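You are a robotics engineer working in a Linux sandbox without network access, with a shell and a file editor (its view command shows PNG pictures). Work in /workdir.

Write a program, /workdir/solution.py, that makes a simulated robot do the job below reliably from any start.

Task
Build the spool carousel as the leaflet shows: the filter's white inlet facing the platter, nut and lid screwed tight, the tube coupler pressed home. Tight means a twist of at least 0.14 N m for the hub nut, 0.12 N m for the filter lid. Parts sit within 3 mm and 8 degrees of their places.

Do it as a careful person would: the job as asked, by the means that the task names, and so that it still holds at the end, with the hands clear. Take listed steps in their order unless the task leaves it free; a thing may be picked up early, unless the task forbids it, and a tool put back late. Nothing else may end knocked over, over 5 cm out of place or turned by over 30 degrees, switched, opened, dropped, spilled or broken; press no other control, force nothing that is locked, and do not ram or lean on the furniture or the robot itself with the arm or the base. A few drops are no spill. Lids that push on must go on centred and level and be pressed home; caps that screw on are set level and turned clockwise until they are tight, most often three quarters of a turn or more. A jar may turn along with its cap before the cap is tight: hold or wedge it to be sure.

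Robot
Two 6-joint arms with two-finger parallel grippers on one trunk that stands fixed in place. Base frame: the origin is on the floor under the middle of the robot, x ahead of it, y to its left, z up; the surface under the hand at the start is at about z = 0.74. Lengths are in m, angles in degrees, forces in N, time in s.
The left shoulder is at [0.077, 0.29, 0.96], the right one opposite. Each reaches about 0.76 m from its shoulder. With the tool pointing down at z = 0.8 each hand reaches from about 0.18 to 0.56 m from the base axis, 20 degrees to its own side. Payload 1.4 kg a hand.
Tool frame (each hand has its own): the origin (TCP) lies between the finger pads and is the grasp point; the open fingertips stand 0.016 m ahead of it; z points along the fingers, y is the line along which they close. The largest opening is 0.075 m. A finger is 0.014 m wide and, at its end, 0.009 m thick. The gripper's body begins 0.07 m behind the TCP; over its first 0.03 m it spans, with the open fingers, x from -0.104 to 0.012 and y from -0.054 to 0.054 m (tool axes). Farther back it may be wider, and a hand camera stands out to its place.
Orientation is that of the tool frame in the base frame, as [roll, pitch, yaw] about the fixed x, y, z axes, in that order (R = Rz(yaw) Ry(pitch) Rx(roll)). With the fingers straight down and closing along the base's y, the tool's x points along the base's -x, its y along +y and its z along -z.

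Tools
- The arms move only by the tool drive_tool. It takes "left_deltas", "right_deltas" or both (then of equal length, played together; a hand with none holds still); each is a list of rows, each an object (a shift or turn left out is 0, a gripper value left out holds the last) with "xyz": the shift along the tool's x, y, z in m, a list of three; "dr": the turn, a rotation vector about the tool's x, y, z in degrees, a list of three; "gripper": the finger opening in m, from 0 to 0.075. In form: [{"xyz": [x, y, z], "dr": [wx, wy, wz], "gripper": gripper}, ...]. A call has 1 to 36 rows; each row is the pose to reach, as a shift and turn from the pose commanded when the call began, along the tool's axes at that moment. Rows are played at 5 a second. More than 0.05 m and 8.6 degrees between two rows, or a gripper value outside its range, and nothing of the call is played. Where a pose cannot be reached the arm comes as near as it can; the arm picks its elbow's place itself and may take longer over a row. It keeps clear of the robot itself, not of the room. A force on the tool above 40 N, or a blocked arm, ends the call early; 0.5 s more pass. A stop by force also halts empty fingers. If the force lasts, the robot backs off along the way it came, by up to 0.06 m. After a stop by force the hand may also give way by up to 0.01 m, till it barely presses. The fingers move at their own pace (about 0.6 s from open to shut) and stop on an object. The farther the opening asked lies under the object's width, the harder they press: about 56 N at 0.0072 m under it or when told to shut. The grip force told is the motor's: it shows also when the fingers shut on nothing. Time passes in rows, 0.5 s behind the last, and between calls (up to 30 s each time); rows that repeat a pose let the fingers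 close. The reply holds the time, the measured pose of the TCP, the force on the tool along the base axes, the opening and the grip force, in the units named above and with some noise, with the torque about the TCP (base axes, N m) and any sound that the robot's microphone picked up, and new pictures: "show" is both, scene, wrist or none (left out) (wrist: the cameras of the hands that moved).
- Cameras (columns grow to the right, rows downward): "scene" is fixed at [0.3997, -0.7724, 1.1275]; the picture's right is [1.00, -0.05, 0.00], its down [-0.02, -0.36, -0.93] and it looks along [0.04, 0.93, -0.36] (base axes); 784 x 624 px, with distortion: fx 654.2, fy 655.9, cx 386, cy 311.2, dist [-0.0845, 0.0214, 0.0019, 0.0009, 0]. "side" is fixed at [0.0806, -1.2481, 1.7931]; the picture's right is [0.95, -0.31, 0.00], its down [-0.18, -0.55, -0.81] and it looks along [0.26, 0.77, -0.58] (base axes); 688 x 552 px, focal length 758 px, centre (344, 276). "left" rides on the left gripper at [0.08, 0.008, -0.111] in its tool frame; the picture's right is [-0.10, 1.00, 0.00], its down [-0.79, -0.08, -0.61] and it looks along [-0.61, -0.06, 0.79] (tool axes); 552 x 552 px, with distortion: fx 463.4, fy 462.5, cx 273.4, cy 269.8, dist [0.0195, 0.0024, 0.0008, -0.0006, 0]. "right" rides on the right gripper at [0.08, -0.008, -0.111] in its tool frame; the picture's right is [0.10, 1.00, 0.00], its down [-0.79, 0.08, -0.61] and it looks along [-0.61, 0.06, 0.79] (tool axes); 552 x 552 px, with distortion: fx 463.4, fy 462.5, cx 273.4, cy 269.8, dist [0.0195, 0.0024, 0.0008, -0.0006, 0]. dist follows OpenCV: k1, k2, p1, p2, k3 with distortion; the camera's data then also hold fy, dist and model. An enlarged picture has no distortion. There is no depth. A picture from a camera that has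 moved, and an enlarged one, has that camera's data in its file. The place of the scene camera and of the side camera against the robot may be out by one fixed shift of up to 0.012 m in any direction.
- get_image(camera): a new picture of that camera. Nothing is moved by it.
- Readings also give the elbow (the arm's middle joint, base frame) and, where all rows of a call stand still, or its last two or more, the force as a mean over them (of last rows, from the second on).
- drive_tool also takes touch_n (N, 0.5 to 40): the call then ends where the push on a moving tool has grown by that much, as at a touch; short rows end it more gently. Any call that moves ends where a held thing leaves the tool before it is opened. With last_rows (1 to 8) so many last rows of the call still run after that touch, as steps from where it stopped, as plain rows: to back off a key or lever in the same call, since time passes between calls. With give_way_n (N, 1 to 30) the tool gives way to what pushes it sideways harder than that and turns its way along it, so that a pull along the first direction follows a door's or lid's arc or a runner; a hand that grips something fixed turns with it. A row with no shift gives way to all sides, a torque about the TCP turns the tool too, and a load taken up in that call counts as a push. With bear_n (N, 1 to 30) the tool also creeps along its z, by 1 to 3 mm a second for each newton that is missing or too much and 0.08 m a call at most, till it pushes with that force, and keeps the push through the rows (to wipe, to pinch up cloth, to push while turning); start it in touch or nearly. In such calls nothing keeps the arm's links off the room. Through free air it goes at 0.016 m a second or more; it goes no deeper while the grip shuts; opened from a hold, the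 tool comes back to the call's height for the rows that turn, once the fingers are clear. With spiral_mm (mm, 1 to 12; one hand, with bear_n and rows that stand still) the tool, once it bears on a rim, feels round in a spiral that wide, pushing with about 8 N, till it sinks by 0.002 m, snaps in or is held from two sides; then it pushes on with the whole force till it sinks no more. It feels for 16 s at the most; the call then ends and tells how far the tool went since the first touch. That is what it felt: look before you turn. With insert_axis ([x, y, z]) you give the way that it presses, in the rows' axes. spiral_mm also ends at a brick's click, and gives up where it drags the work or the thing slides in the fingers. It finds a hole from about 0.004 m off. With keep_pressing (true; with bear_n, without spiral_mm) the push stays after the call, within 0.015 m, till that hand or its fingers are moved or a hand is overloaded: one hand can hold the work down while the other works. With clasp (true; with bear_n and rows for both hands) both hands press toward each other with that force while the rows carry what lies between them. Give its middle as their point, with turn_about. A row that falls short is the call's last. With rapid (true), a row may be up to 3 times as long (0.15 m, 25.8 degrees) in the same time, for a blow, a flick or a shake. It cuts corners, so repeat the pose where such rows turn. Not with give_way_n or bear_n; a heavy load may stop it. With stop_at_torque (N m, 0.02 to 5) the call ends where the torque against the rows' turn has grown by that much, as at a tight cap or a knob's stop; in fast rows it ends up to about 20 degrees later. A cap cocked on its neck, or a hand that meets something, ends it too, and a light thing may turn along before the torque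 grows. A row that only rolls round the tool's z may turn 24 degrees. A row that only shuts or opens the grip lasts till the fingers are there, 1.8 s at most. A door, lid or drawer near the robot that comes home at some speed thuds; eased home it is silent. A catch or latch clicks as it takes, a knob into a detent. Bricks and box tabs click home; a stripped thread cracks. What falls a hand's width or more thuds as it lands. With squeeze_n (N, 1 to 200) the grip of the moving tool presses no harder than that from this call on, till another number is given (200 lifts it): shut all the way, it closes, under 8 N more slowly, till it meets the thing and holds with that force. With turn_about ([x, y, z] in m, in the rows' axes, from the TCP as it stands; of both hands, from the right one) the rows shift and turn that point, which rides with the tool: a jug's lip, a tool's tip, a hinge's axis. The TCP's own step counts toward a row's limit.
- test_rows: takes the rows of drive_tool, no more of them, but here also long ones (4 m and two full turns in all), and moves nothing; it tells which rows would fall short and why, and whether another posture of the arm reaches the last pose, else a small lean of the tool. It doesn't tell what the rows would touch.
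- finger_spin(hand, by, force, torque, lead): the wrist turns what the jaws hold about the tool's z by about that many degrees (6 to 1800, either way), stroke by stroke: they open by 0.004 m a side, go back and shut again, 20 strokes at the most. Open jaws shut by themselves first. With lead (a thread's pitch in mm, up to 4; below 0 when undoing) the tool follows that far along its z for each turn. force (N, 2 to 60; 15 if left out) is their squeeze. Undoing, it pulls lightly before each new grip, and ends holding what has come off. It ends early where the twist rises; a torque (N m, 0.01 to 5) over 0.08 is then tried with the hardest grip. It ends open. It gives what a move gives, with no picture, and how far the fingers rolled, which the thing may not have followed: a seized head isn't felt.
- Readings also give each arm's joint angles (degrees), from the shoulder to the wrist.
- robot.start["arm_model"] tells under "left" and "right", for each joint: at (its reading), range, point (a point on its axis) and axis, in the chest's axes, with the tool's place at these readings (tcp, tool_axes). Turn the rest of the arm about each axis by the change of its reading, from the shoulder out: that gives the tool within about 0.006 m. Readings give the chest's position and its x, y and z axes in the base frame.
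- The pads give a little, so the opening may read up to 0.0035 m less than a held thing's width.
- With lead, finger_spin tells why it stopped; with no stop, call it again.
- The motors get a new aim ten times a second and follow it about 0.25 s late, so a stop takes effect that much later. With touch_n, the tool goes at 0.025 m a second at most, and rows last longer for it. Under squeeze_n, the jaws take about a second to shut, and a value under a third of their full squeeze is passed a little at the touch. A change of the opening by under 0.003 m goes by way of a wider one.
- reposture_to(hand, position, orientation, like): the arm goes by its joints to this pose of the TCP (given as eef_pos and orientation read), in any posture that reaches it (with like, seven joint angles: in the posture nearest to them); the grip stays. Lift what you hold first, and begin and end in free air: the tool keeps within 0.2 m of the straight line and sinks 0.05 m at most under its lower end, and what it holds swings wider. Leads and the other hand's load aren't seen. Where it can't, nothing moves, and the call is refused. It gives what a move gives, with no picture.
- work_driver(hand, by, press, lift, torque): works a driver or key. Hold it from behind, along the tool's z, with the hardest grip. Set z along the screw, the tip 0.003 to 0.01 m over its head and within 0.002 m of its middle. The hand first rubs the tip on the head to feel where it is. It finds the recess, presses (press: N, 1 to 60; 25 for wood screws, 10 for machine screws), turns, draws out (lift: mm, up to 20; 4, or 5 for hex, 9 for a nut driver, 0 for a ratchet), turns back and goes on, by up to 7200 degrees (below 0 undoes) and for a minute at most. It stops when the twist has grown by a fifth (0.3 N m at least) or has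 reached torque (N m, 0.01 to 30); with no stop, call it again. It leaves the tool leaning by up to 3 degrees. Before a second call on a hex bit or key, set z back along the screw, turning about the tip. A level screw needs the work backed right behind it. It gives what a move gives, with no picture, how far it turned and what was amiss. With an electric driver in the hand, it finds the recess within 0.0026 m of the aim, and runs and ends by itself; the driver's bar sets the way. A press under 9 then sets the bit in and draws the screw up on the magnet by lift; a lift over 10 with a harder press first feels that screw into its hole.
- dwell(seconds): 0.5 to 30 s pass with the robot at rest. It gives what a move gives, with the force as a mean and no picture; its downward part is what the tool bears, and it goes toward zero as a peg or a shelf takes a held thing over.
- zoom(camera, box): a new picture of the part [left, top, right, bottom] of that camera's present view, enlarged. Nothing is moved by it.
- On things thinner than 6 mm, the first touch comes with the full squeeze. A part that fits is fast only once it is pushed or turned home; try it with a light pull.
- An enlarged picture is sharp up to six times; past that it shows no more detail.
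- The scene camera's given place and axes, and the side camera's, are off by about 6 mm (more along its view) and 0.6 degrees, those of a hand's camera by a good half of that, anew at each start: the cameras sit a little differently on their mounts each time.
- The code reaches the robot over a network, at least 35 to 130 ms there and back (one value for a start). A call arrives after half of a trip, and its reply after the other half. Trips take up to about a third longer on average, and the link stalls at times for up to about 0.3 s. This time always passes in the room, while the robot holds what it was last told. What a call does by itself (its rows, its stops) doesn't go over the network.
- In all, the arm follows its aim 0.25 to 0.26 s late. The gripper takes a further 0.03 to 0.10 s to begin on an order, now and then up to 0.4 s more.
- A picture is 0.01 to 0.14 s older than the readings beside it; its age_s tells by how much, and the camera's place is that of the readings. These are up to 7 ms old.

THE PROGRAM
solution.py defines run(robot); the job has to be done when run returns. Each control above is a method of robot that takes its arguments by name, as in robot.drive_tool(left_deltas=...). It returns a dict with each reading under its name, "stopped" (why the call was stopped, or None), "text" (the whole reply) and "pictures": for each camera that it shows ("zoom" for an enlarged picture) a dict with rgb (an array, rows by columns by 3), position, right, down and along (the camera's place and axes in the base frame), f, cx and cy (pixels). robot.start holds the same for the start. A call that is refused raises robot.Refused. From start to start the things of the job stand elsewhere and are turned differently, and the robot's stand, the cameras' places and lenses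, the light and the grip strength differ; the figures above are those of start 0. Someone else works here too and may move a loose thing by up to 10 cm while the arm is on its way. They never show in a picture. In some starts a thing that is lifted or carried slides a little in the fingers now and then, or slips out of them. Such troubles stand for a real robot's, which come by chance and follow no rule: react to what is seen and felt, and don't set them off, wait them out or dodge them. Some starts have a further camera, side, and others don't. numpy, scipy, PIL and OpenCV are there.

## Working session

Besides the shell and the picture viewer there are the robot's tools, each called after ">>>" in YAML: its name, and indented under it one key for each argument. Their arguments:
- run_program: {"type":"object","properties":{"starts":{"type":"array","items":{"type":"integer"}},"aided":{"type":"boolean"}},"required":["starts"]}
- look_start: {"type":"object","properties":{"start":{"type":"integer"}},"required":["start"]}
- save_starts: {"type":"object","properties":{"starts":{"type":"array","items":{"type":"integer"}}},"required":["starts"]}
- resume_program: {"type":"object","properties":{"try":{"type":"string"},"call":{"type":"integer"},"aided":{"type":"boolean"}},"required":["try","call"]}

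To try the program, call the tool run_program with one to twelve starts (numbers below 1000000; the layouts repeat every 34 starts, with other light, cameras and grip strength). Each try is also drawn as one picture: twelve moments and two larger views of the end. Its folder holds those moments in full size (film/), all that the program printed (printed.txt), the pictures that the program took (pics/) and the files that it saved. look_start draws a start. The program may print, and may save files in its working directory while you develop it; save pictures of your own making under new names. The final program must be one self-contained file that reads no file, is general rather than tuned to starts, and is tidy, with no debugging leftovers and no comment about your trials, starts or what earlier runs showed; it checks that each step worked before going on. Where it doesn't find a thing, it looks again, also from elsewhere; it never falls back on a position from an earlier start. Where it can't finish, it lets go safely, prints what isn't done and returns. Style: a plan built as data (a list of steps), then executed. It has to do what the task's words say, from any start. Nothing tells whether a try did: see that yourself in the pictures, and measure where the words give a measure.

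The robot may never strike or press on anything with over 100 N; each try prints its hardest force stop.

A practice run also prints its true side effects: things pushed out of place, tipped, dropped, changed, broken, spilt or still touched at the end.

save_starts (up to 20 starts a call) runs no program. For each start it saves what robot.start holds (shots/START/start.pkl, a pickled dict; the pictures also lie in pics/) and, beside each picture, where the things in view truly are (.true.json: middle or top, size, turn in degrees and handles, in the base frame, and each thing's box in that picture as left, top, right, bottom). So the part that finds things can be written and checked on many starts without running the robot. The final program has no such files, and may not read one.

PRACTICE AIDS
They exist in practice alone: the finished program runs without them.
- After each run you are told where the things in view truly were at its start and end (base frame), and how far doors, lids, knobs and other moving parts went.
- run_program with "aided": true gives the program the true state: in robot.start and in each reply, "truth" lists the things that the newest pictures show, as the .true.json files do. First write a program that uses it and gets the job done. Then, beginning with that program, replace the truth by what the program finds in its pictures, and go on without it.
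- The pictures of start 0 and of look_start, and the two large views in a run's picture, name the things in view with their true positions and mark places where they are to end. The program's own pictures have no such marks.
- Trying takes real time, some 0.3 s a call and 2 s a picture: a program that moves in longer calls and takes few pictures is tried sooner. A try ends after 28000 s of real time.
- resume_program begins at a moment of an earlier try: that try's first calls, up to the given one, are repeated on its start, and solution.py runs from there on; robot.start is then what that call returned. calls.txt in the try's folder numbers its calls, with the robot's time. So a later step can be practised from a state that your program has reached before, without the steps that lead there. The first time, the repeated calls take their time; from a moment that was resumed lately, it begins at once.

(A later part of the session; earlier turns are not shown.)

```bash
cd /workdir && cat src/i_bench.py src/j_grasps.py src/l_plan.py
```

```text
# ---------------------------------------------------------------------------------------------
# The bench: the arms, and what they have seen
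# ---------------------------------------------------------------------------------------------

# Where the left hand goes to look over the table (x, y, z, yaw and pitch in degrees); the right one mirrors it.
SURVEY = [(0.22, 0.16, 0.95, 15, -20), (0.26, 0.08, 1.0, 30, 0), (0.26, 0.28, 1.0, 45, 0), (0.30, 0.28, 1.0, 75, 0),
          (0.50, 0.28, 0.95, 45, 10), (0.46, 0.28, 1.0, 15, 10), (0.46, 0.12, 0.95, -30, 10), (0.30, 0.16, 1.0, -60, 10)]
# Until it has been seen, the table is taken to be covered with things, and with taller ones at the back.
UNSEEN = [(0.45, 0, 0, 0.3, 0.6, 0, 0.84), (0.88, 0, 0, 0.3, 0.6, 0, 0.93), (0.93, 0, 0, 0.3, 0.6, 0, 1.01)]
CLOSE_BY = [3 * MM, 3 * MM, 0.3 * MM, 0.3 * DEG, 0.3 * DEG, 10 * DEG]


class Bench:
    """Keeps the poses of the things that are known; `built` lists those that are in their places."""

    def __init__(self, robot, plan):
        self.arms = [Arm(robot, 'left', 1), Arm(robot, 'right', -1)]
        self.counts = Counter(['leaflet', 'tray'] + [step.kind for step in plan])
        self.things, self.built, self.mistakes = [], [], []
        self.clutter, self.wall, self.area = UNSEEN, 0.42, None
        self.working = None

    def all(self, kind):
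        return [t for t in self.things if t.kind == kind]

    def loose(self, kind):
        return [t for t in self.all(kind) if t not in self.built]

    @property
    def base(self):
        return self.built[0]

    def besides(self, *things):
        return [t for t in self.things if t not in things]

    # Getting about

    def room(self, arm, *ignored):
        """What an arm must keep clear of."""
        side = arm.chain.side
        body = [(0.07, 0.3 * side, 0, 0, 0, 0.06, 1.1), (0.2, -0.33 * side, 0, 0.2, 0.08, 0, 1.4)]
        boxes = [box for t in self.besides(*ignored) if t.kind != 'leaflet'
                 for box in footprints(t.shape, t.pose) if box[-1] > TABLE + 7.5 * MM]
        return Room(boxes + body + self.clutter, next((t.pose for t in self.all('leaflet')), None), self.wall)

    def go(self, arm, T, grip=None, load=None, show=True):
        """Takes an arm to a pose, with the other one out of its way."""
        if self.working not in (None, arm):
            self.park(self.working)
        self.working = arm
        spheres = hull(max(arm.width, grip or 0))
        room = self.room(arm)
        if load:
            spheres, room = np.vstack([spheres, load.spheres]), self.room(arm, load.part)
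        arm.follow(route(arm, T, room, spheres, 0.03 if load else 0.045), hold=2, grip=grip, show=show)

    def park(self, arm):
        self.working = None
        self.go(arm, tool_pose([0.27, 0.33 * arm.chain.side, 1.05], 0, 14 * DEG), show=False)
        self.working = None

    def tour(self, arm, poses):
        """Pictures from those of some poses that an arm gets to."""
        views = []
        for T in poses:
            with suppress(Trouble):
                self.go(arm, T, WIDE_OPEN)
                views.append(arm.look())
        return views

    def survey(self, arm, variant=0):
        """Pictures of an arm's half of the table; each variant looks from somewhat different places."""
        side, shift = arm.chain.side, (-1) ** variant * min(variant, 1) * np.array([0.02, 0.04, 0, 12, 0])
        return self.tour(arm, [tool_pose([x, y * side, z], yaw * side * DEG, pitch * DEG)
                               for x, y, z, yaw, pitch in SURVEY + shift])

    def circle(self, arm, point, count, distances=(0.22, 0.28, 0.35)):
        """Poses, as different as may be, from which an arm sees a point."""
        poses = viewpoints(arm, point, self.room(arm), distances)
        angles = arm.true.inverse(poses)
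        easy = (angles[:, 1] > -15 * DEG) & (abs(angles[:, 5]) < 85 * DEG)
        poses, angles = poses[easy], angles[easy] * [2, 1.5, 1.5, 1.5, 2.5, 0.7]
        chosen = [np.linalg.norm(angles - angles.mean(0), axis=1).argmin()] if len(poses) else []
        while 0 < len(chosen) < count:
            chosen.append(np.linalg.norm(angles[:, None] - angles[chosen], axis=2).min(1).argmax())
        return poses[chosen[:1] + sorted(chosen[1:], key=lambda i: angles[i, 5])]

    # Getting to know the table

    def prepare(self):
        """Looks the table over, calibrates both arms on the base and finds the parts."""
        for arm in self.arms:
            arm.anchor()
            self.park(arm)
        pictures, base = {arm: [] for arm in self.arms}, None
        for variant in range(3):
            for arm in self.arms:
                views = self.survey(arm, variant)
                balance_white(arm, views)
                find_mount(arm, views)
                pictures[arm] += [view.source for view in views]
            fits = [fit for arm in self.arms for source in pictures[arm] if (fit := find_base(arm.view(*source)))]
            if fits:
                base = max(fits, key=lambda fit: (fit.share - 0.45) * fit.seen).pose
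                break
        if base is None:
            raise Trouble('the base is not to be seen')
        base = pose(p=[*base[:2, 3], TABLE]) @ spin(heading(base))
        for arm, freedom in zip(self.arms[::-1], (1.0, 1e-4)):
            base = self.calibrate_on(arm, base, np.array([0.03, 0.03, 1e-5, 1e-5, 1e-5, 0.1]) * freedom + 1e-6)
        self.things = [Thing('base', base)]
        self.built = self.things[:]
        views = [arm.view(*source) for arm in self.arms for source in pictures[arm]]
        self.take_stock(views)
        for variant in (1, 2):
            if self.missing():
                views += [view for arm in self.arms[::-1] for view in self.survey(arm, variant)]
                self.take_stock(views[-2 * len(SURVEY):])
        if not self.all('leaflet'):
            raise Trouble('the leaflet is not to be seen')
        places = np.array([t.middle[:2] for t in self.things if t.kind != 'leaflet'])
        beyond = (0.45, places[:, 1].min() - 0.4, 0, 0.4, 0.3, 0, TABLE + 0.085)
        self.wall, self.clutter, self.area = find_wall(views), find_clutter(views, self.things) + [beyond], ConvexHull(places)

    def calibrate_on(self, arm, base, spread):
        """Calibrates an arm on pictures of the base from all sides. Gives the base's pose."""
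        shape = SHAPES['base']
        for distances in ((0.22, 0.28, 0.35), (0.25, 0.32), (0.24, 0.3, 0.38)):
            seen, misses = [], np.array([])
            for T in self.circle(arm, apply(base, [0.025, 0, 0]), 8, distances):
                for view in self.tour(arm, [T]):
                    fit = fit_edges([view], shape, slide(view, shape, base, 0.025)[0], [0.02] * 3 + [2 * DEG] * 3, 5 * MM)
                    fit = fit if fit.share > 0.6 else find_base(view)
                    if fit:
                        seen.append((view, fit))
                        found, misses = calibrate(arm, seen, base, spread)
                        base = found if misses[-1] < 3 else base
            log(arm.name, 'calibration', misses.round(1), np.array([f.share for _, f in seen]))  #DEV
            if (misses < 3).sum() >= max(5, len(misses) - 2):
                return found
            spread = np.array([0.03, 0.03, 1e-5, 1e-5, 1e-5, 0.1])
        raise Trouble(f'the {arm.name} arm could not be calibrated')

    def missing(self):
        return [kind for kind in KINDS if len(self.all(kind)) < self.counts[kind]]

    def take_stock(self, views):
        """Searches pictures for whatever is missing."""
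        for kind in self.missing():
            for score, T in search(views, kind, self.things):
                thing = Thing(kind, T)
                refuted = any(k == kind and np.linalg.norm(thing.middle - p) < 0.012 for k, p in self.mistakes)
                if score > (0.4 if refuted or kind == 'ball' else 0.25) and kind in self.missing() and not taken(thing.middle, self.all(kind)):
                    self.things.append(thing)
                    log('found', kind, round(score, 2), T[:3, 3] / MM, 'lying' * int(T[2, 2] < 0.9))  #DEV

    def recover(self, kind, point):
        """Looks for a part that has gone from a point: first round there, then all over the table."""
        arms = sorted(self.arms, key=lambda arm: np.linalg.norm(point - arm.chain.shoulder))
        known = len(self.all(kind))
        self.take_stock(self.tour(arms[0], self.circle(arms[0], point, 3, (0.25, 0.3))))
        for variant, arm in product(range(3), arms):
            if len(self.all(kind)) == known:
                self.take_stock(self.survey(arm, variant))

    # Keeping track

    def shift(self, thing, T):
        """Takes a new pose for a thing; what is built moves with the base, and the balls with their cage."""
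        for part in self.built[1:]:
            if thing is self.base or (thing.kind, part.kind) == ('cage', 'ball'):
                part.pose = T @ inv(thing.pose) @ part.pose
        thing.pose = T

    def track(self, view, thing, reach=0.014):
        """Brings a thing's pose up to date from a picture. Tells whether it was found near where it should be."""
        others = self.besides(thing)
        if thing.kind == 'ball':
            near = [(score, T) for score, T in glints(view, others) if apart(T, thing.pose) < reach]
            score, T = max(near, key=lambda pair: pair[0], default=(0.0, None))
        else:
            score, T = best_guess(view, thing.kind, [thing.pose], others, reach)
        if score > 0.4:
            self.shift(thing, T)
        return score > 0.4

    def track_around(self, view, point, *ignored):
        """Brings up to date what lies round a point and shows well in a picture."""
        for thing in self.besides(*ignored, *self.built):
            dots = apply(thing.pose, thing.shape.dots[::5])
            near = np.linalg.norm(thing.middle - point) < 0.1 + thing.shape.radius
            if near and thing.kind != 'leaflet' and view.shows(dots).mean() > (0.25 if thing.kind == 'tray' else 0.7):
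                self.track(view, thing)

    def measure(self, arm, thing, guesses=None, spread=CLOSE_BY, reach=0.006, view=None):
        """Fits a thing to an enlarged picture. Gives the fit, or None if the thing isn't there."""
        view = view or arm.zoom(thing.middle, thing.shape.size + reach + 0.002)
        shape, guesses = thing.shape, guesses or [thing.pose]
        others = in_the_way(view, shape, thing.pose, self.besides(thing))
        turns = np.arange(-2, 3) * shape.period / 5 if 0 < shape.period < 2 else [0]
        tried = [pair for T in guesses for turn in turns for pair in slides(view, shape, T @ spin(turn), reach, others, 3)]
        fit = best_fit(view, shape, tried, spread, others)
        colours = likeness(view, thing.kind, fit.pose, others)
        show(view, f'{thing.kind} {fit.share:.2f} {colours:.2f}', [(shape, fit.pose, others)])  #DEV
        log('  measure', thing.kind, f'{fit.share:.2f} {colours:.2f} {fit.seen:.0f}', step_text(fit.pose, thing.pose))  #DEV
        return fit if fit.share > 0.3 and colours > 0.6 and fit.seen > 10 else None


# ---------------------------------------------------------------------------------------------
# Choosing how to hold a part
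# ---------------------------------------------------------------------------------------------

YAWS = np.arange(0, 360, 10)
PAD = np.array([0, 0, 11 * MM])
ELBOW_ROOM = 11 * MM
HOVER = 22 * MM
AWKWARD = 7.0


@dataclass(frozen=True)
class Seat:
    """Where a part is to go. It may be turned there by any multiple of `turns` degrees.

    It begins to engage `entry` above its pose, and the fingers let go of it `drop` above it.
    """
    pose: np.ndarray
    turns: int = 10
    entry: float = 0.0
    drop: float = 0.0
    stroke: int = 0


def upright(thing):
    return thing.pose[2, 2] > 0.9


def grasps(part, things):
    """Tool poses in a part's frame, by pitch and yaw. The part's axis runs through PAD."""
    tips = KINDS[part.kind].tips * MM
    if upright(part):
        pitches, tips = np.r_[-20:46:5], max(tips, floor_under(part.middle, things) - part.pose[2, 3] - 0.5 * MM)
    else:
        pitches = np.r_[-80:-40:5, 45:81:5]
    heights = tips + 5 * MM * np.cos(pitches * DEG) + 6 * MM * abs(np.sin(pitches * DEG))
    if part.kind == 'ball':
        heights[:] = part.shape.radius
    row = [tool_pose(UP * height, 0, pitch * DEG) @ pose(p=-PAD) for height, pitch in zip(heights, pitches)]
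    return np.array([spin(yaw * DEG) for yaw in YAWS]) @ np.array(row)[:, None]


def shortfall(value, enough):
    return np.maximum(1 - value / enough, 0) ** 2


def effort(arm, poses, room, opening, lift, fussiness):
    """How awkward each of some tool poses is; infinite where the hand cannot get down to it from `lift` above.

    `fussiness` is how much it matters that the camera looks down steeply, which makes it judge distances well.
    """
    T = poses.reshape(-1, 4, 4)
    reach = np.minimum(arm.room(T), arm.room(pose(p=UP * lift) @ T))
    costs, within = np.full(len(T), np.inf), reach > 3 * DEG
    if within.any():
        T, eye, spheres = T[within], arm.camera[:3, 3], hull(opening)
        gaps = room.gaps(T, spheres)
        fingers, body = (gaps[:, chosen].min(1) for chosen in (spheres[:, 3] < 6 * MM, spheres[:, 3] > 6 * MM))
        sight = room.clearance(T, np.c_[np.linspace(0.25 * eye, eye, 12), np.full(12, 7 * MM)])
        slant = np.arccos(T[:, 2, :3] @ unit(eye - PAD))
        q = arm.true.inverse(T)
        costs[within] = (3 * shortfall(reach[within], 20 * DEG) + 5 * shortfall(fingers, 7 * MM) + 3 * shortfall(body, 22 * MM)
                         + 3 * (sight < 0) + fussiness * (np.maximum(slant - 30 * DEG, 0) / (20 * DEG)) ** 2
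                         + 0.2 * q[:, 5] ** 2 + 4 * np.minimum(q[:, 1], 0) ** 2 + 0.5 * np.arccos(-T[:, 2, 2].clip(-1, 1)) ** 2
                         + np.where((fingers > 0.5 * MM) & (body > 4 * MM), 0, np.inf))
    return costs.reshape(poses.shape[:-2])


def taking_effort(arm, part, table, room):
    """The effort of taking a part with each grasp of a table."""
    kind, poses = KINDS[part.kind], part.pose @ table
    allowed = np.isin(YAWS, kind.sides) & (abs(poses[..., 2, 1]) < 0.18) & (poses[..., 2, 2] < -0.6)
    costs = np.full(allowed.shape, np.inf)
    costs[allowed] = effort(arm, poses[allowed], room, kind.width * MM + ELBOW_ROOM, 0.025, 0.3)
    return costs + 30 * poses[..., 2, 1] ** 2


def putting_effort(arm, kind, table, seat, room):
    """The effort of putting a part in its seat with the tool at each pose of a table, and of turning it there."""
    costs = effort(arm, raised(seat.pose, seat.drop) @ table, room, KINDS[kind].width * MM + 8 * MM,
                   seat.entry - seat.drop + HOVER, 1.0 if seat.entry else 0.1)
    return np.mean([np.roll(costs, k, -1) for k in range(seat.stroke // 10 + 1)], 0)


def best_turned(costs, turns):
    """For each grasp the least cost, if the part may be turned by multiples of `turns` degrees."""
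    return np.min([np.roll(costs, turn // 10, -1) for turn in range(0, 360, turns)], 0)


# ---------------------------------------------------------------------------------------------
# The plan
# ---------------------------------------------------------------------------------------------

@dataclass(frozen=True)
class Step:
    """One part of the leaflet: it goes to `seat` in the frame of the part `onto`.

    entry and drop: how far above the seat, in mm, it begins to engage and the fingers let go of it;
    turns: it may be turned by multiples of so many degrees; press (N) and twist (N m): what makes it fast.
    """
    kind: str
    onto: str
    seat: np.ndarray
    entry: float
    drop: float = 0.0
    turns: int = 10
    press: float = 0.0
    twist: float = 0.0


PLAN = [
    Step('cage', 'base', at(z=6), entry=61),
    *[Step('ball', 'cage', at(turn=pocket) @ at(42), entry=4, drop=4) for pocket in range(0, 360, 60)],
    Step('platter', 'base', at(z=25), entry=42),
    Step('adapter', 'platter', at(z=4), entry=22),
    Step('bearing', 'base', at(z=44), entry=23, drop=5),
    Step('washer', 'base', at(z=51), entry=16, drop=4.5),
    Step('nut', 'base', at(z=53), entry=14, twist=0.14),
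    Step('post', 'base', at(120, 0, 6), entry=20, turns=90, press=10),
    Step('housing', 'base', at(120, 0, 72), entry=14, turns=360, press=10),
    Step('felt', 'housing', at(z=18), entry=20, drop=12),
    Step('lid', 'housing', at(z=32), entry=6, twist=0.12),
    Step('coupler', 'lid', at(z=6.7), entry=6, press=15),
]
```

```bash
cd /workdir && cat src/k_skills.py
```

```text
# ---------------------------------------------------------------------------------------------
# Taking and putting
# ---------------------------------------------------------------------------------------------

SQUEEZE = 25
GIVE = 0.25 * MM


class Misfit(Trouble):
    """The load cannot go to its seat the way it is held."""


@dataclass(eq=False)
class Load:
    """A part in a hand. In the tool's frame, `held` is its pose as last seen and `expected` as known otherwise."""
    arm: Arm
    part: Thing
    held: np.ndarray
    expected: np.ndarray
    width: float

    @property
    def spheres(self):
        dots = apply(self.held, self.part.shape.dots[::4])
        return np.c_[dots, np.full(len(dots), 2 * MM)]

    def update(self):
        self.part.pose = self.arm.pose @ self.held

    def error(self, T):
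        """How far the part is from where it would be with the tool at T."""
        return self.arm.error(T, self.held[:3, 3])


class Handler(Bench):
    """Takes parts up, carries them and sets them down."""

    def __init__(self, robot, plan):
        super().__init__(robot, plan)
        self.load, self.tried = None, []

    def choose(self, part, seat, arms, near=None):
        """The (cost, arm, grasp) that best takes a part to a seat; `near` is a tool pose to keep to."""
        table, options = grasps(part, self.besides(part)), []
        poses = part.pose @ table
        for arm in arms:
            room = self.room(arm, part)
            costs = taking_effort(arm, part, table, room)
            rows = np.isfinite(costs).any(1)
            if part.kind == 'ball':
                costs += putting_effort(arm, part.kind, table, seat, room).min()
            else:
                costs[rows] += best_turned(putting_effort(arm, part.kind, table[rows], seat, room), seat.turns)
            for tried_arm, T in self.tried:
                if tried_arm is arm and np.linalg.norm(T[:3, 3] - part.middle) < 0.05:
                    costs += 3 * np.exp(-(np.linalg.norm(poses[..., :3, :3] - T[:3, :3], axis=(2, 3)) / 0.5) ** 2)
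            change = 0 if near is None else 3 * np.minimum(np.linalg.norm(poses[..., :3, :3] - near[:3, :3], axis=(2, 3)), 0.5)
            best = np.unravel_index((costs + change).argmin(), costs.shape)
            options.append((costs[best], arm, table[best]))
        return min(options, key=lambda option: option[0])

    def over(self, arm, part, grasp, gap):
        """The tool's pose for a grasp, raised till the fingertips are `gap` above the part."""
        T = part.pose @ grasp
        return above(arm, T, part.top + gap - apply(T, [[0.006, 0, 0.016], [-0.006, 0, 0.016]])[:, 2].min())

    def lose(self, part, point):
        """Forgets a part that is not where it was thought to be, and looks for it round a point."""
        self.things.remove(part)
        self.mistakes.append((part.kind, part.middle))
        self.recover(part.kind, point)

    def locate(self, arm, part, reach):
        fit = self.measure(arm, part, reach=reach)
        if fit is None:
            self.lose(part, part.middle)
            raise Trouble(f'the {part.kind} was not where it had been seen')
        part.pose = fit.pose

    def take(self, part, seat, arm, grasp):
        """Picks a part up so that it can go to a seat."""
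        kind = KINDS[part.kind]
        opening = min(kind.width * MM + ELBOW_ROOM, WIDE_OPEN)
        T, room = self.over(arm, part, grasp, 0.025), self.room(arm)
        lookouts = [above(arm, T, height) for height in np.arange(0, 0.1, 0.01)]
        self.go(arm, lookouts[(room.clearance(lookouts, hull(WIDE_OPEN)) > 0.012).argmax()], WIDE_OPEN)
        self.track_around(arm.look(), part.middle)
        for reach in (0.01, 0.003):
            self.locate(arm, part, reach)
            cost, _, grasp = self.choose(part, seat, [arm], arm.goal)
            log('  grasp', f'{cost:.2f}', tool_text(part.pose @ grasp))  #DEV
            if cost == np.inf:
                raise Trouble(f'there is no room to take the {part.kind}')
            if arm.width > opening + 0.003:
                arm.grip(opening, squeeze_n=SQUEEZE)
            T = self.over(arm, part, grasp, 0.006)
            change = difference(T, arm.goal)
            if np.linalg.norm(change[3:]) > 12 * DEG:
                self.go(arm, T, show=False)
            elif np.linalg.norm(change[:3]) > 3 * MM or np.linalg.norm(change[3:]) > 3 * DEG:
                arm.glide(T, 0.015, hold=1)
        T = part.pose @ grasp
        self.tried.append((arm, T))
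        arm.descend(T, 1.2 * MM, PAD)
        log('  down', arm.error(T, PAD) / MM)  #DEV
        before = arm.pose
        arm.grip(0, squeeze_n=SQUEEZE)
        log('  shut', f'{arm.width / MM:.1f}', arm.reading('gripper_force'), arm.error(T, PAD) / MM)  #DEV
        if not -4 < arm.width / MM - kind.width < 1.5:
            arm.grip(opening)
            arm.glide(self.over(arm, part, grasp, 0.02), 0.015)
            raise Trouble(f'the fingers did not get hold of the {part.kind}')
        held = inv(nudged(before, difference(arm.pose, before) / 2)) @ part.pose
        held = pose(swing(held[:3, 2], held[:3, 2] * [1, 0, 1]) @ held[:3, :3], held[:3, 3] * [1, 0, 1])
        self.load = Load(arm, part, held, held, arm.width)
        arm.follow([above(arm, T, 0.035 * t) for t in eased(3)], hold=1, free=False)
        self.feel()

    def feel(self):
        """Checks that the load is still in the fingers."""
        load = self.load
        if load.arm.width < load.width - 0.005:
            self.load = None
            self.lose(load.part, (load.part.middle + load.arm.pose[:3, 3]) / 2 * [1, 1, 0] + UP * TABLE)
            raise Trouble(f'the {load.part.kind} slipped out of the fingers')
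        load.update()

    def sight_load(self, view):
        """Measures how the load sits in the fingers; it may have slid or tipped in them."""
        load = self.load
        load.update()
        part, shape, across = load.part, load.part.shape, unit(view.tool[:3, 1] * [1, 1, 0])
        axes = np.kron(np.eye(2), np.c_[np.cross(across, UP), across, UP])
        firm, loose = (axes @ np.diag(np.square(np.r_[np.array(shifts) * MM, np.array(turns) * DEG])) @ axes.T
                       for shifts, turns in (((0.8, 0.4, 0.6), (0.6, 1.5, 3)), ((2.5, 0.4, 4), (1, 6, 4))))
        others, expected = in_the_way(view, shape, part.pose, self.besides(part)), view.tool @ load.expected
        fit = fit_edges([view], shape, slide(view, shape, part.pose, 0.003, others)[0], firm, 1.2 * MM, others, expected)
        moved = np.linalg.norm(fit.pose[:3, 3] - expected[:3, 3]) > 2.5 * MM
        log('  held', f'{fit.share:.2f} {fit.seen:.0f}', step_text(fit.pose, expected, axes))  #DEV
        if moved or fit.share < 0.62:
            pad = apply(view.tool, PAD)
            guesses = [raised(nudged(pose(p=pad), np.r_[0, 0, 0, across * tilt * DEG]) @ shifted(expected, -pad), -sink * MM)
                       for sink in (-4, 0, 4, 8, 12) for tilt in (-10, 0, 10)]
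            tried = sorted((slide(view, shape, T, 0.005, others) for T in guesses), key=lambda pair: -pair[1])
            slid = max((fit_edges([view], shape, T, loose, 1.5 * MM, others, expected) for T, _ in tried[:4]), key=lambda fit: fit.share)
            log('  slid', f'{slid.share:.2f} {slid.seen:.0f}', step_text(slid.pose, expected, axes))  #DEV
            if slid.share > max(0.45, fit.share + (-0.02 if moved else 0.08)):
                fit, load.expected = slid, inv(view.tool) @ slid.pose
        show(view, f'held {part.kind} {fit.share:.2f}', [(shape, fit.pose, others)])  #DEV
        if fit.share < 0.3:
            raise Misfit(f'the {part.kind} does not sit in the fingers as it should')
        load.held, part.pose = inv(view.tool) @ fit.pose, fit.pose

    def carry(self, seat):
        """Carries the load over a seat. Gives the turn about the seat's axis with which it is to go in."""
        load = self.load
        arm, turns = load.arm, np.array([spin(yaw * DEG) for yaw in YAWS])
        if load.part.kind == 'ball':
            table, middle = grasps(Thing('ball', seat.pose), []), load.part.shape.middle
            R = table[:, 0][putting_effort(arm, 'ball', table, seat, self.room(arm, load.part)).min(1).argmin()][:3, :3].T
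            load.held = load.expected = pose(R, apply(load.held, middle) - R @ middle)
        costs = putting_effort(arm, load.part.kind, turns @ inv(load.held), replace(seat, drop=seat.drop + 1.5 * MM), self.room(arm, load.part))
        costs[YAWS % seat.turns > 0] = np.inf
        if costs.min() == np.inf:
            raise Misfit(f'there is no room to put the {load.part.kind} down')
        turn = turns[costs.argmin()]
        nearby = [t.top for t in self.built if apart(t.pose, seat.pose) < 0.06]
        height = max([seat.entry + HOVER] + [top + 0.008 - seat.pose[2, 3] for top in nearby])
        T = above(arm, seat.pose @ turn @ inv(load.held), height)
        log('  put', f'{costs.min():.2f}', tool_text(T))  #DEV
        self.go(arm, T, load=load)
        self.feel()
        return turn

    def release(self):
        """Lets go of the load and lifts the hand clear of it."""
        load, self.load = self.load, None
        arm, part = load.arm, load.part
        load.update()
        arm.grip(min(KINDS[part.kind].width * MM + 8 * MM, WIDE_OPEN))
        self.withdraw(arm, max(t.top for t in self.things if apart(t.pose, part.pose) < 0.01))

    def withdraw(self, arm, height):
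        """Lifts a hand straight up till its fingertips are above some height."""
        T = arm.pose
        rise = max(height + 0.012 - apply(T, [0, 0, 0.016])[2], 0.005)
        arm.follow([above(arm, T, rise * t) for t in eased(rise / 0.012)], hold=2, show=True)

    def free_seats(self, part):
        """Some free places on the table, near the base, where a part may be set down."""
        points = level_grid(0.02, bounds=((0.24, 0.58), (-0.36, 0.42))).reshape(-1, 3)
        points = points[(points[:, :2] @ self.area.equations[:, :2].T + self.area.equations[:, 2]).max(1) < 0.02]
        boxes = [box for t in self.besides(part) if t.kind != 'leaflet' for box in footprints(t.shape, t.pose)]
        gaps = Room(boxes + self.clutter, self.all('leaflet')[0].pose, self.wall).distance(points) - part.shape.radius
        merit = np.minimum(gaps, 0.04) - 0.1 * np.linalg.norm(points[:, :2] - [0.38, 0], axis=1)
        seats = []
        for i in np.argsort(-merit):
            if gaps[i] > 0.012 and len(seats) < 6 and all(np.linalg.norm(points[i] - s.pose[:3, 3]) > 0.07 for s in seats):
                seats.append(Seat(pose(p=points[i]), drop=0.0))
        return seats

    def set_down(self, seat):
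        """Sets the load down on the table."""
        load = self.load
        arm, part = load.arm, load.part
        turn = self.carry(seat)
        self.sight_load(arm.zoom(part.middle, part.shape.size + 0.01))
        T = seat.pose @ turn @ inv(load.held)
        arm.glide(raised(T, 0.005), 0.01, hold=1)
        arm.glide(raised(T, -0.002), 0.003, hold=1, free=False)
        self.release()
        part.pose = pose(p=[*part.pose[:2, 3], TABLE]) @ spin(heading(part.pose))

    def fetch(self, kind, seat):
        """Picks up a part for a seat; where that is awkward or out of reach, by way of a free place."""
        for _ in range(3):
            if not self.loose(kind):
                self.recover(kind, self.base.middle)
            if not self.loose(kind):
                raise Trouble(f'the {kind} is not to be seen')
            options = [(*self.choose(part, seat, self.arms), part, seat) for part in self.loose(kind)]
            cost, arm, grasp, part, _ = min(options, key=lambda option: option[0])
            if cost > AWKWARD:
                for place in self.free_seats(part):
                    first = self.choose(part, place, self.arms)
                    if first[0] < cost:
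                        was = part.pose
                        for turn in range(0, 360, 360 if seat.turns == 10 else 50):
                            part.pose = place.pose @ spin(turn * DEG)
                            total = 0.4 * first[0] + self.choose(part, seat, self.arms)[0] + 2 + 8 * (kind == 'washer')
                            options.append((total, *first[1:], part, Seat(part.pose, seat.turns // 360 * 350 + 10)))
                        part.pose = was
            cost, arm, grasp, part, place = min(options, key=lambda option: option[0])
            log(kind, arm.name, f'{cost:.2f}', tool_text(part.pose @ grasp), 'via free place' * (place is not seat))  #DEV
            if cost == np.inf:
                raise Trouble(f'the {kind} is out of reach')
            self.take(part, place, arm, grasp)
            if place is seat:
                return
            self.set_down(place)
        raise Trouble(f'the {kind} could not be brought within reach')


class Fitter(Handler):
    """Puts parts in their places on the base."""

    def seat(self, step):
        """The seat of a step's part, as things stand now."""
        return Seat(self.onto(step).pose @ step.seat, step.turns, step.entry * MM, step.drop * MM, 90 * bool(step.twist))

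    def onto(self, step):
        return next(t for t in self.built if t.kind == step.onto)

    def sight_base(self, view, *enlarged):
        """Brings the base's pose up to date from pictures taken in one place; if it has been moved, it is looked for."""
        base = self.base
        others = in_the_way(view, base.shape, base.pose, self.besides(base))
        level = pose(p=[*base.pose[:2, 3], TABLE]) @ spin(heading(base.pose))
        spread = [3 * MM, 3 * MM, 0.8 * MM, 0.2 * DEG, 0.2 * DEG, 2 * DEG]
        fit = fit_edges([view], base.shape, level, spread, 2 * MM, others)
        if fit.share < 0.7:
            fits = [fit_edges([view], base.shape, slide(view, base.shape, level, 0.012, others)[0], spread, 3 * MM, others), fit]
            fit = max(fits, key=lambda fit: fit.share)
        show(view, f'base {fit.share:.2f}', [(base.shape, fit.pose, others)])  #DEV
        log('  base', f'{fit.share:.2f} {fit.seen:.0f}', step_text(fit.pose, base.pose), f'z {(fit.pose[2, 3] - TABLE) / MM:.1f}')  #DEV
        if fit.share < 0.45:
            self.seek_base(self.working, view)
            raise Trouble('the base was not where it had been')
        if enlarged:
            wide = fit  #DEV
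            fit = fit_edges([view, *enlarged], base.shape, fit.pose, spread, 0.6 * MM, others, level)
            log('  close', f'{fit.share:.2f} {fit.seen:.0f}', step_text(fit.pose, wide.pose))  #DEV
        self.shift(base, fit.pose)

    def seek_base(self, arm, view):
        """Looks for the base, first in a picture at hand and then from higher up."""
        base, load = self.base, self.load
        carried = models([load.part]) if load else []
        on_top = [(part.shape, inv(base.pose) @ part.pose) for part in self.built[1:]]
        for T in [None, *self.circle(arm, base.middle, 6, (0.3, 0.38))]:
            if T is not None:
                self.go(arm, T, load=load)
                view, carried = arm.look(), [(load.part.shape, arm.pose @ load.held)] if load else []
            fit = find_base(view, lambda B: carried + [(shape, B @ local) for shape, local in on_top])
            if fit:
                self.shift(base, pose(p=[*fit.pose[:2, 3], TABLE]) @ spin(heading(fit.pose)))
                return

    def line_up(self, step, turn):
        """Measures the load and its seat afresh. Gives the tool's pose that puts it in the seat."""
        load, onto = self.load, self.onto(step)
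        arm, part = load.arm, load.part
        self.feel()
        wide, entry = arm.look(), raised(self.seat(step).pose, step.entry * MM)[:3, 3]
        view = arm.zoom((part.middle + entry) / 2, part.shape.size + np.linalg.norm(part.middle - entry) / 2 + 0.006)
        self.sight_load(view)
        self.sight_base(wide, view)
        if onto is not self.base:
            spread = [1 * MM, 1 * MM, 0.2 * MM, 0.3 * DEG, 0.3 * DEG, 5 * DEG]
            fit = self.measure(arm, onto, spread=spread, reach=0.002, view=None if onto.shape.size > 0.05 else view)
            if fit:
                self.shift(onto, fit.pose)
        seat = self.seat(step).pose @ turn
        if step.turns == 10:
            seat = seat @ spin(heading(inv(seat) @ part.pose))
        return seat @ inv(load.held)

    def push(self, path, force, hold=1, **options):
        """Moves the load along a path while pushing it down."""
        arm, push = self.load.arm, -UP * force
        arm.follow(path, hold, free=False, wrench=np.r_[push, np.cross(path[-1][:3, :3] @ self.load.held[:3, 3], push)], **options)

    def press(self, T, force):
        """Presses the load towards a tool pose, harder and harder, and eases off again."""
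        load = self.load
        for push in [*np.arange(3, force, 4), force, force, 0]:
            if load.error(T)[2] < -4 * MM - force * GIVE:
                raise Trouble(f'nothing bears the {load.part.kind}')
            self.push([raised(T, load.error(T)[2])], push)
            log('  press', push, load.error(T) / MM, load.arm.reading('wrist_force'), sound(load.arm))  #DEV

    def sink(self, T, height, pace):
        """Lowers the load to some height above its seat. Tells whether it got there."""
        load = self.load
        load.arm.glide(raised(T, height), pace, hold=2, free=False)
        log(f'  sunk to {height / MM:.0f}:', load.error(T) / MM, load.arm.reading('wrist_force'), sound(load.arm))  #DEV
        return load.error(T)[2] < height + 2.5 * MM

    def peck(self, step, T):
        """One attempt to get the load from just above the mouth of its seat into it."""
        load, entry, drop = self.load, step.entry * MM, step.drop * MM
        first = max(entry - 6 * MM, drop)
        if step.twist:
            self.sink(T, entry - 8 * MM, 0.003)
            return self.screw(step, T)
        arrived = self.sink(T, first, 0.003) and (first == drop or self.sink(T, drop, 0.008))
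        if step.press and load.error(T)[2] < max(entry - 3 * MM, 8 * MM):
            self.press(T, step.press)
            return load.error(T)[2] < 2 * MM
        if not arrived and load.error(T)[2] < entry - 4 * MM:
            self.press(T, 6)
            self.sink(T, drop, 0.004)
        return load.error(T)[2] < drop + (4.5 if step.kind == 'ball' else 2.5) * MM

    def insert(self, step):
        """Puts the load in its seat. A miss tells how high it sits in the fingers, which pictures tell less well."""
        load, entry = self.load, step.entry * MM
        arm = load.arm
        turn = self.carry(self.seat(step))
        for _ in range(5):
            T = self.line_up(step, turn)
            arm.descend(raised(T, entry + 5 * MM), 1.2 * MM, load.held[:3, 3])
            log('  settled', load.error(T) / MM)  #DEV
            T = self.line_up(step, turn)
            log('  before', load.error(T) / MM)  #DEV
            side_look(arm, load.part.middle)  #DEV
            if self.peck(step, T):
                return
            side_look(arm, load.part.middle)  #DEV
            excess, sight = entry - 0.5 * MM - load.error(T)[2], arm.camera[:3, 3] - load.held[:3, 3]
            if abs(excess) < 5 * MM:
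                load.expected = load.held = shifted(load.held, 0.7 * excess * sight / (arm.pose[2, :3] @ sight))
            arm.goal = arm.pose
            arm.glide(above(arm, T, entry + 0.014), 0.008, hold=2, free=False, show=True)
        raise Misfit(f'the {step.kind} does not go in')

    def inspect(self, step, part):
        """Looks whether a part that has been let go sits in its place."""
        arm, shape = self.working, part.shape
        part.pose = self.seat(step).pose @ spin(heading(inv(self.seat(step).pose) @ part.pose))
        self.built.append(part)
        try:
            self.sight_base(arm.look())
        finally:
            self.built.remove(part)
        view, seat = arm.zoom(raised(part.pose, 0.004)[:3, 3] + shape.middle, shape.size + 0.014), part.pose
        others = in_the_way(view, shape, seat, self.besides(part))
        rises = (0,) if part.kind == 'ball' else (0, 3, 7, 12)
        spread = [0.6 * MM, 0.6 * MM, (max(rises) + 0.1) * MM, 2 * DEG, 2 * DEG, 10 * DEG]
        starts = [slide(view, shape, raised(seat, rise * MM), 0.002, others)[0] for rise in rises]
        fit = max((fit_edges([view], shape, T, spread, 1.5 * MM, others, seat) for T in starts), key=lambda fit: fit.share)
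        colours = likeness(view, part.kind, fit.pose, others)
        show(view, f'check {part.kind} {fit.share:.2f} {colours:.2f}', [(shape, fit.pose, others)])  #DEV
        log('  check', f'{fit.share:.2f} {colours:.2f} {fit.seen:.0f}', step_text(fit.pose, seat))  #DEV
        side_look(arm, part.middle)  #DEV
        if fit.share < 0.4 or colours < 0.6:
            self.lose(part, part.middle)
            raise Trouble(f'the {part.kind} did not stay in its place')
        if fit.pose[2, 3] - seat[2, 3] > 2.5 * MM:
            part.pose = fit.pose
            raise Trouble(f'the {part.kind} stands too high')
        part.pose = seat @ spin(heading(inv(seat) @ fit.pose))
        self.built.append(part)

    def perform(self, step):
        self.tried = []
        for _ in range(6):
            try:
                if self.load is None:
                    self.fetch(step.kind, self.seat(step))
                part = self.load.part
                self.insert(step)
                self.feel()
                self.release()
                return self.inspect(step, part)
            except Trouble as trouble:
                log('TROUBLE', trouble)  #DEV
                if not RETRY: raise  #DEV
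        raise Trouble(f'the {step.kind} is not in its place')

    def screw(self, step, T):
        raise NotImplementedError
```

```bash
cd /workdir && cat dev/tail.py dev/t1.py dev/t4.py dev/build.py dev/lib.py dev/an13.py
```

```text
import os,glob,io,traceback
_LOG=open('log.txt','w');_N=[0];_R=[None]
def log(*a):
    r=_R[0];print(f'[{r.n if r else 0}]',*a,file=_LOG,flush=True)
def step_text(T,T0,axes=None):
    d=difference(T,T0);d=d if axes is None else axes.T@d
    return '(%.1f %.1f %.1f | %.1f %.1f %.1f)'%(*d[:3]/MM,*d[3:]/DEG)
def tool_text(T): return 'at %.0f %.0f %.0f yaw %.0f pitch %.0f'%(*T[:3,3]/MM,bearing(T[:3,1])/DEG-90,-np.arctan2(T[2,0],-T[2,2])/DEG)
def show(view,text,items):
    os.makedirs('dbg',exist_ok=True);im=view.rgb[:,:,::-1].copy()
    for shape,T,others in items:
        P,D,w=outline(view,shape,T,others)
        for p,x in zip(view.project(apply(T,P)) if len(P) else [],w): cv2.circle(im,tuple(int(round(v*8)) for v in p),8,(0,0,255) if x>.9 else (255,128,0),-1,cv2.LINE_AA,3)
    cv2.putText(im,f'{_R[0].n} {text}',(5,22),0,.7,(255,0,255),2);_N[0]+=1
    cv2.imwrite(f'dbg/{_R[0].n:04d}_{_N[0]:03d}_{text.split()[0]}.jpg',im)
    pickle.dump(dict(text=text,n=_R[0].n,place=view.place,tool=view.tool,opening=view.source[3],white=np.median(view.rgb[::9,::9]/(view.balanced[::9,::9]+1e-3),(0,1)),poses=[(next((k for k,s in SHAPES.items() if s is sh),None),T,[(next((k for k,s in SHAPES.items() if s is o),None),To) for o,To in ot]) for sh,T,ot in items]),_FITS);_FITS.flush()
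_FITS=open('fits.pkl','wb')
SIDE=False;RETRY=True
def sound(arm): return ' '.join(f'{k}: {v}' for k,v in arm.reply.items() if not k.startswith(('left','right','chest')) and k not in('t','text','pictures') and v is not None)[:150]
def side_look(arm,point,r=.035):
    if not SIDE: return
    v=View(_R[0].scene);u,w=v.project(point).astype(int).tolist();h=max(int(r/v.pixel_size(point)),40)
    im=arm.robot.zoom(camera='scene',box=[u-h,w-h,u+h,w+h])['pictures']['zoom']['rgb']
    os.makedirs('dbg',exist_ok=True);cv2.imwrite(f'dbg/{_R[0].n:04d}_side.jpg',np.asarray(im)[:,:,::-1])
class _P(pickle.Pickler):
    def persistent_id(s,o):
        if o is _R[0]: return 'robot'
        if isinstance(o,type) and globals().get(o.__name__) is o and o.__module__==__name__: return o.__name__
class _U(pickle.Unpickler):
    def persistent_load(s,k): return _R[0] if k=='robot' else globals()[k]
def _key(r): return '%.2f_%.4f_%.4f'%(r['t'],r['left_eef_pos'][0],r['right_eef_pos'][0])
def checkpoint(bench,i):
    r=_R[0];reply=r.dwell(seconds=.5);os.makedirs('/workdir/state',exist_ok=True)
    for a in bench.arms: a.take(reply)
    _P(open(f'/workdir/state/{_key(reply)}.pkl','wb')).dump((bench,i,r.scene,r.n));log('CHECKPOINT step',i,'t',reply['t'],'real %.0f'%(time.time()-_T0))
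def begin(robot):
    global _T0;_T0=time.time()
    r=_R[0]=Rec(robot);f=f'/workdir/state/{_key(robot.start)}.pkl'
    if robot.start['t']>0:
        bench,i,r.scene,r.n=_U(open(f,'rb')).load();return bench,i
    r.scene=robot.start['pictures']['scene'];bench=Fitter(r,PLAN);bench.prepare();return bench,0
SIDE=True;RETRY=False
def run(robot):
    bench,first=begin(robot)
    try:
        for i,step in list(enumerate(PLAN))[first:]:
            checkpoint(bench,i)
            if step.kind=='nut': continue
            if step.kind=='lid': break
            for k in range(3):
                try: bench.perform(step);break
                except Trouble as t:
                    if 'where it had' not in str(t) and 'slipped' not in str(t): raise
    except Exception: log(traceback.format_exc());print(traceback.format_exc()[-300:])
SIDE=True;RETRY=False
def exp(self,step,T):
    load=self.load;arm=load.arm;part=load.part;onto=self.onto(step)
    seat=T@load.held;P=lambda a,z: raised(seat,z)@spin(a*DEG)@inv(load.held)
    def state(tag,a):
        ang=heading(inv(seat)@arm.pose@load.held)/DEG
        tr=[(t['name'],t['foot_top_z'],t['yaw']) for t in arm.reply.get('truth',[]) if any(k in t['name'] for k in('nut','lid','base'))] if isinstance(arm.reply.get('truth'),list) else ''
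        log(tag,'cmd %.0f lag %.1f'%(a,wrap(a-ang,360)),load.error(T)/MM,'F',arm.reading('wrist_force'),'M',arm.reading('torque'),'J6lag %.2f'%((arm.command-arm.q)[5]/DEG),'w %.1f'%(arm.width/MM),sound(arm) if not tr else tr)
    z=lambda:load.error(T)[2]
    for f in(3,6): self.push([P(0,z())],f);state('push',0)
    side_look(arm,part.middle)
    A=np.arange(-300,301,10);room=self.room(arm,part);poses=np.array([P(a,0) for a in A])
    ok=(arm.room(poses)>6*DEG)&(room.clearance(poses,hull(arm.width+.008))>1*MM);i=j=30
    while i>0 and ok[i-1]:i-=1
    while j<60 and ok[j+1]:j+=1
    lo,hi=A[i],A[j];log('range',lo,hi,arm.q/DEG);a=0;total=0
    for stroke in range(STROKES):
        while a-30>=lo:
            self.push([P(a-7.5*k,z()) for k in range(1,5)],4,show=True);a-=30;total+=30;state(f'turn {total}',a)
            if abs(wrap(a-heading(inv(seat)@arm.pose@load.held)/DEG,360))>LAG: break
        side_look(arm,part.middle)
        if a-30>=lo: break
        zz=z();arm.grip(arm.width+.008);b=a+int((hi-a)/36)*36
        arm.follow([P(x,zz+MM) for x in np.linspace(a,b,int((b-a)/8)+2)],hold=1);a=b;state('back',a);arm.grip(0,squeeze_n=25);state('shut',a)
    self.push([P(heading(inv(seat)@arm.pose@load.held)/DEG,z())],0);state('ease',a)
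    return True
Fitter.screw=exp;STROKES=10;LAG=2.5
def run(robot):
    bench,first=begin(robot)
    try:
        step=PLAN[first];bench.fetch(step.kind,bench.seat(step));part=bench.load.part;bench.insert(step);bench.release();bench.inspect(step,part)
    except Exception: log(traceback.format_exc());print(traceback.format_exc()[-300:])
"""build.py [tail.py] : development build with a tail;  build.py final : the clean single file"""
import glob,sys,re
src=''.join(open(f).read() for f in sorted(glob.glob('/workdir/src/[a-y]_*.py')))
if sys.argv[1]=='final':
    out=''.join(l for l in src.splitlines(True) if '#DEV' not in l)
else:
    out=src+"\nimport sys,pickle,time\nsys.path.insert(0,'/workdir/dev')\nfrom harness import *\nnp.set_printoptions(precision=2,suppress=True,linewidth=190)\n"+open('/workdir/dev/tail.py').read()+open('/workdir/dev/'+sys.argv[1]).read()
open('/workdir/solution.py','w').write(out)
"""loads the src files into one namespace (development only)"""
import glob,os,sys,pickle,time
sys.path.insert(0,'/workdir/tmp')
from montage import montage
for _f in sorted(glob.glob('/workdir/src/[a-y]_*.py')):
    exec(compile(open(_f).read(),_f,'exec'),globals())
np.set_printoptions(precision=2,suppress=True,linewidth=190)
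def overlay(view,items,sc=1.0,box=None,r=1):
    im=cv2.resize(view.rgb[:,:,::-1].copy(),None,fx=sc,fy=sc,interpolation=cv2.INTER_CUBIC)
    for k,it in enumerate(items):
        shape,T=it[:2];P,D,w=outline(view,shape,T,it[2] if len(it)>2 else ())
        if len(P)==0: continue
        for p,x in zip(view.project(apply(T,P)),w):
            cv2.circle(im,tuple(int(round(v*8)) for v in (p+.5)*sc-.5),8*r,[(0,0,255),(255,0,255),(0,255,0)][k%3] if x>.9 else (255,128,0),-1,cv2.LINE_AA,3)
    if box is not None:
        c=(view.project(box[0])*sc).astype(int);h=int(box[1]/view.pixel_size(box[0])*sc)
        im=cv2.getRectSubPix(im,(2*h,2*h),tuple(map(float,c)));im=cv2.resize(im,(box[2],box[2]),interpolation=cv2.INTER_AREA)
    return im
from harness import *
def load_run(run):
    """calibrated arms and all wrist views of a run"""
    out=pickle.load(open(f'/workdir/runs/{run}/out.pkl','rb'));R=Replay(run)
    A={h:Arm(R,h,s) for h,s in(('left',1),('right',-1))}
    for h,a in A.items(): a.mount=out[h]['mount'];a.white=out[h]['white'];a.adjust(out[h]['errors'])
    V={}
    for i,(nm,kw,r) in enumerate(read(run)):
        if nm in('drive_tool','reposture_to') and isinstance(r,dict):
            h=kw.get('hand') or ('left' if 'left_deltas' in kw else 'right');a=A[h];a.take(r)
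            if h in r['pictures']: V[i]=a.look();V[i].who=h
    for h,a in A.items():
        balance_white(a,[v for v in V.values() if v.who==h][:8])
    for i,v in V.items(): V[i]=A[v.who].view(*v.source);V[i].who=v.who
    return out,A,V
import json,re
NAMES={'ball cage':'cage','spool platter':'platter','ball bearing':'bearing','brass washer':'washer','filter post':'post','hub adapter':'adapter','filter housing':'housing','hub nut':'nut','felt wiper':'felt','steel ball':'ball','carousel base':'base'}
def truth(run,base):
    """true start poses, carried into the frame in which the base is at `base`"""
    s=int(re.search(r'start(\d+)',run).group(1))%34
    th=json.load(open(f'/workdir/shots/{s}/pics/000_scene.true.json'))['things']
    P=[(NAMES.get(t['name'],t['name']),pose(rot(UP*t['yaw']*DEG),[*t['centre'][:2],t['foot_top_z'][0]]),t) for t in th]
    G=base@inv(P[0][1]@at(-34))
    return [(n,G@T,t) for n,T,t in P[1:]]
def mosaic(V,h=0,xr=(.8,.1),yr=(.62,-.62),px=.001):
    X,Y=np.meshgrid(np.arange(*xr,-px),np.arange(*yr,-px),indexing='ij');P=np.stack([X,Y,0*X+TABLE+h],-1)
    acc=np.zeros(P.shape);best=np.zeros(X.shape)
    for v in V:
        uv=v.project(P);ok=cv2.resize(v.shows(P[::5,::5].reshape(-1,3)).reshape(P[::5,::5].shape[:2]).astype(np.uint8),X.shape[::-1],interpolation=cv2.INTER_NEAREST)>0
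        w=ok/(.1+np.linalg.norm(P[...,:2]-v.eye[:2],axis=-1));m=w>best;best[m]=w[m];acc[m]=v.sample(v.balanced,uv)[m]
    return np.clip(acc[:,:,::-1]*1.1,0,255).astype(np.uint8)
def shots(run,match):
    """(entry, view) for the debug pictures of a run whose text matches"""
    f=open(f'/workdir/runs/{run}/fits.pkl','rb');E=[]
    while True:
        try:E.append(pickle.load(f))
        except EOFError:break
    E=[e for e in E if re.search(match,e['text'])];want={e['n'] for e in E}|{e['n']-1 for e in E};pics={};n=-1
    for nm,kw,r in read(run,False):
        if isinstance(r,dict):
            n+=1
            if n in want: pics[n]=r['pictures']
    for e in E:
        wide=e['text'].startswith('base')
        c=[p for k in(e['n'],e['n']-1) for nm,p in pics.get(k,{}).items() if (nm!='zoom')==wide]
        if not c: continue
        p=dict(c[0],rgb=cv2.imdecode(c[0]['rgb'],1))
        v=View(p,e['place'],[(Hand(e['opening']),e['tool']),(SHELF,np.eye(4))],e.get('white',(.85,.87,.78)));v.tool=e['tool'];v.source=(p,None,None,e['opening'])
        k,T,ot=e['poses'][0];e.update(kind=k,T=T,others=[(SHAPES[a],b) for a,b in ot]);yield e,v
def log(*a): print(*a)
def show(*a): pass
def side_look(*a): pass
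def step_text(T,T0,axes=None):
    d=difference(T,T0);d=d if axes is None else axes.T@d
    return '(%.1f %.1f %.1f | %.1f %.1f %.1f)'%(*d[:3]/MM,*d[3:]/DEG)
def tool_text(T): return 'at %.0f %.0f %.0f yaw %.0f pitch %.0f'%(*T[:3,3]/MM,bearing(T[:3,1])/DEG-90,-np.arctan2(T[2,0],-T[2,2])/DEG)
class _U(pickle.Unpickler):
    def persistent_load(s,k): return None if k=='robot' else globals()[k]
def state(run,step):
    """the bench as it was at a checkpoint"""
    t=[float(re.search(r' t ([\d.]+)',l).group(1)) for l in open(f'/workdir/runs/{run}/log.txt') if f'CHECKPOINT step {step} ' in l][0]
    F=sorted(glob.glob('/workdir/state/%.2f_*'%t),key=lambda f:abs(os.path.getmtime(f)-os.path.getmtime(f'/workdir/runs/{run}/log.txt')))
    if len(F)>1:
        keys={'%.2f_%.4f_%.4f'%(r['t'],r['left_eef_pos'][0],r['right_eef_pos'][0]) for nm,kw,r in read(run,False) if nm=='dwell'};F=[f for f in F if os.path.basename(f)[:-4] in keys]
    return _U(open(F[0],'rb')).load()[0]
from lib import *
b=state('020_start14',6);part=b.loose('ball')[0];print(part.pose[:3,3],[(t.kind,t.pose[:3,3]) for t in b.things if apart(t.pose,part.pose)<.15])
for arm in b.arms:
    table=grasps(part,b.besides(part));c=taking_effort(arm,part,table,b.room(arm,part));print(arm.name,c.min(),np.isfinite(c).sum())
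    P=part.pose@table;r=np.minimum(arm.room(P),arm.room(pose(p=UP*.025)@P))/DEG
    room=b.room(arm,part);sp=hull(.03)
    for i,j in np.argwhere(r>0):
        g=room.gaps(P[i,j],sp)[0];k=g.argmin();print(tool_text(P[i,j]),'room %.0f gap %.0f'%(r[i,j],g[k]/MM),sp[k]/MM)
```

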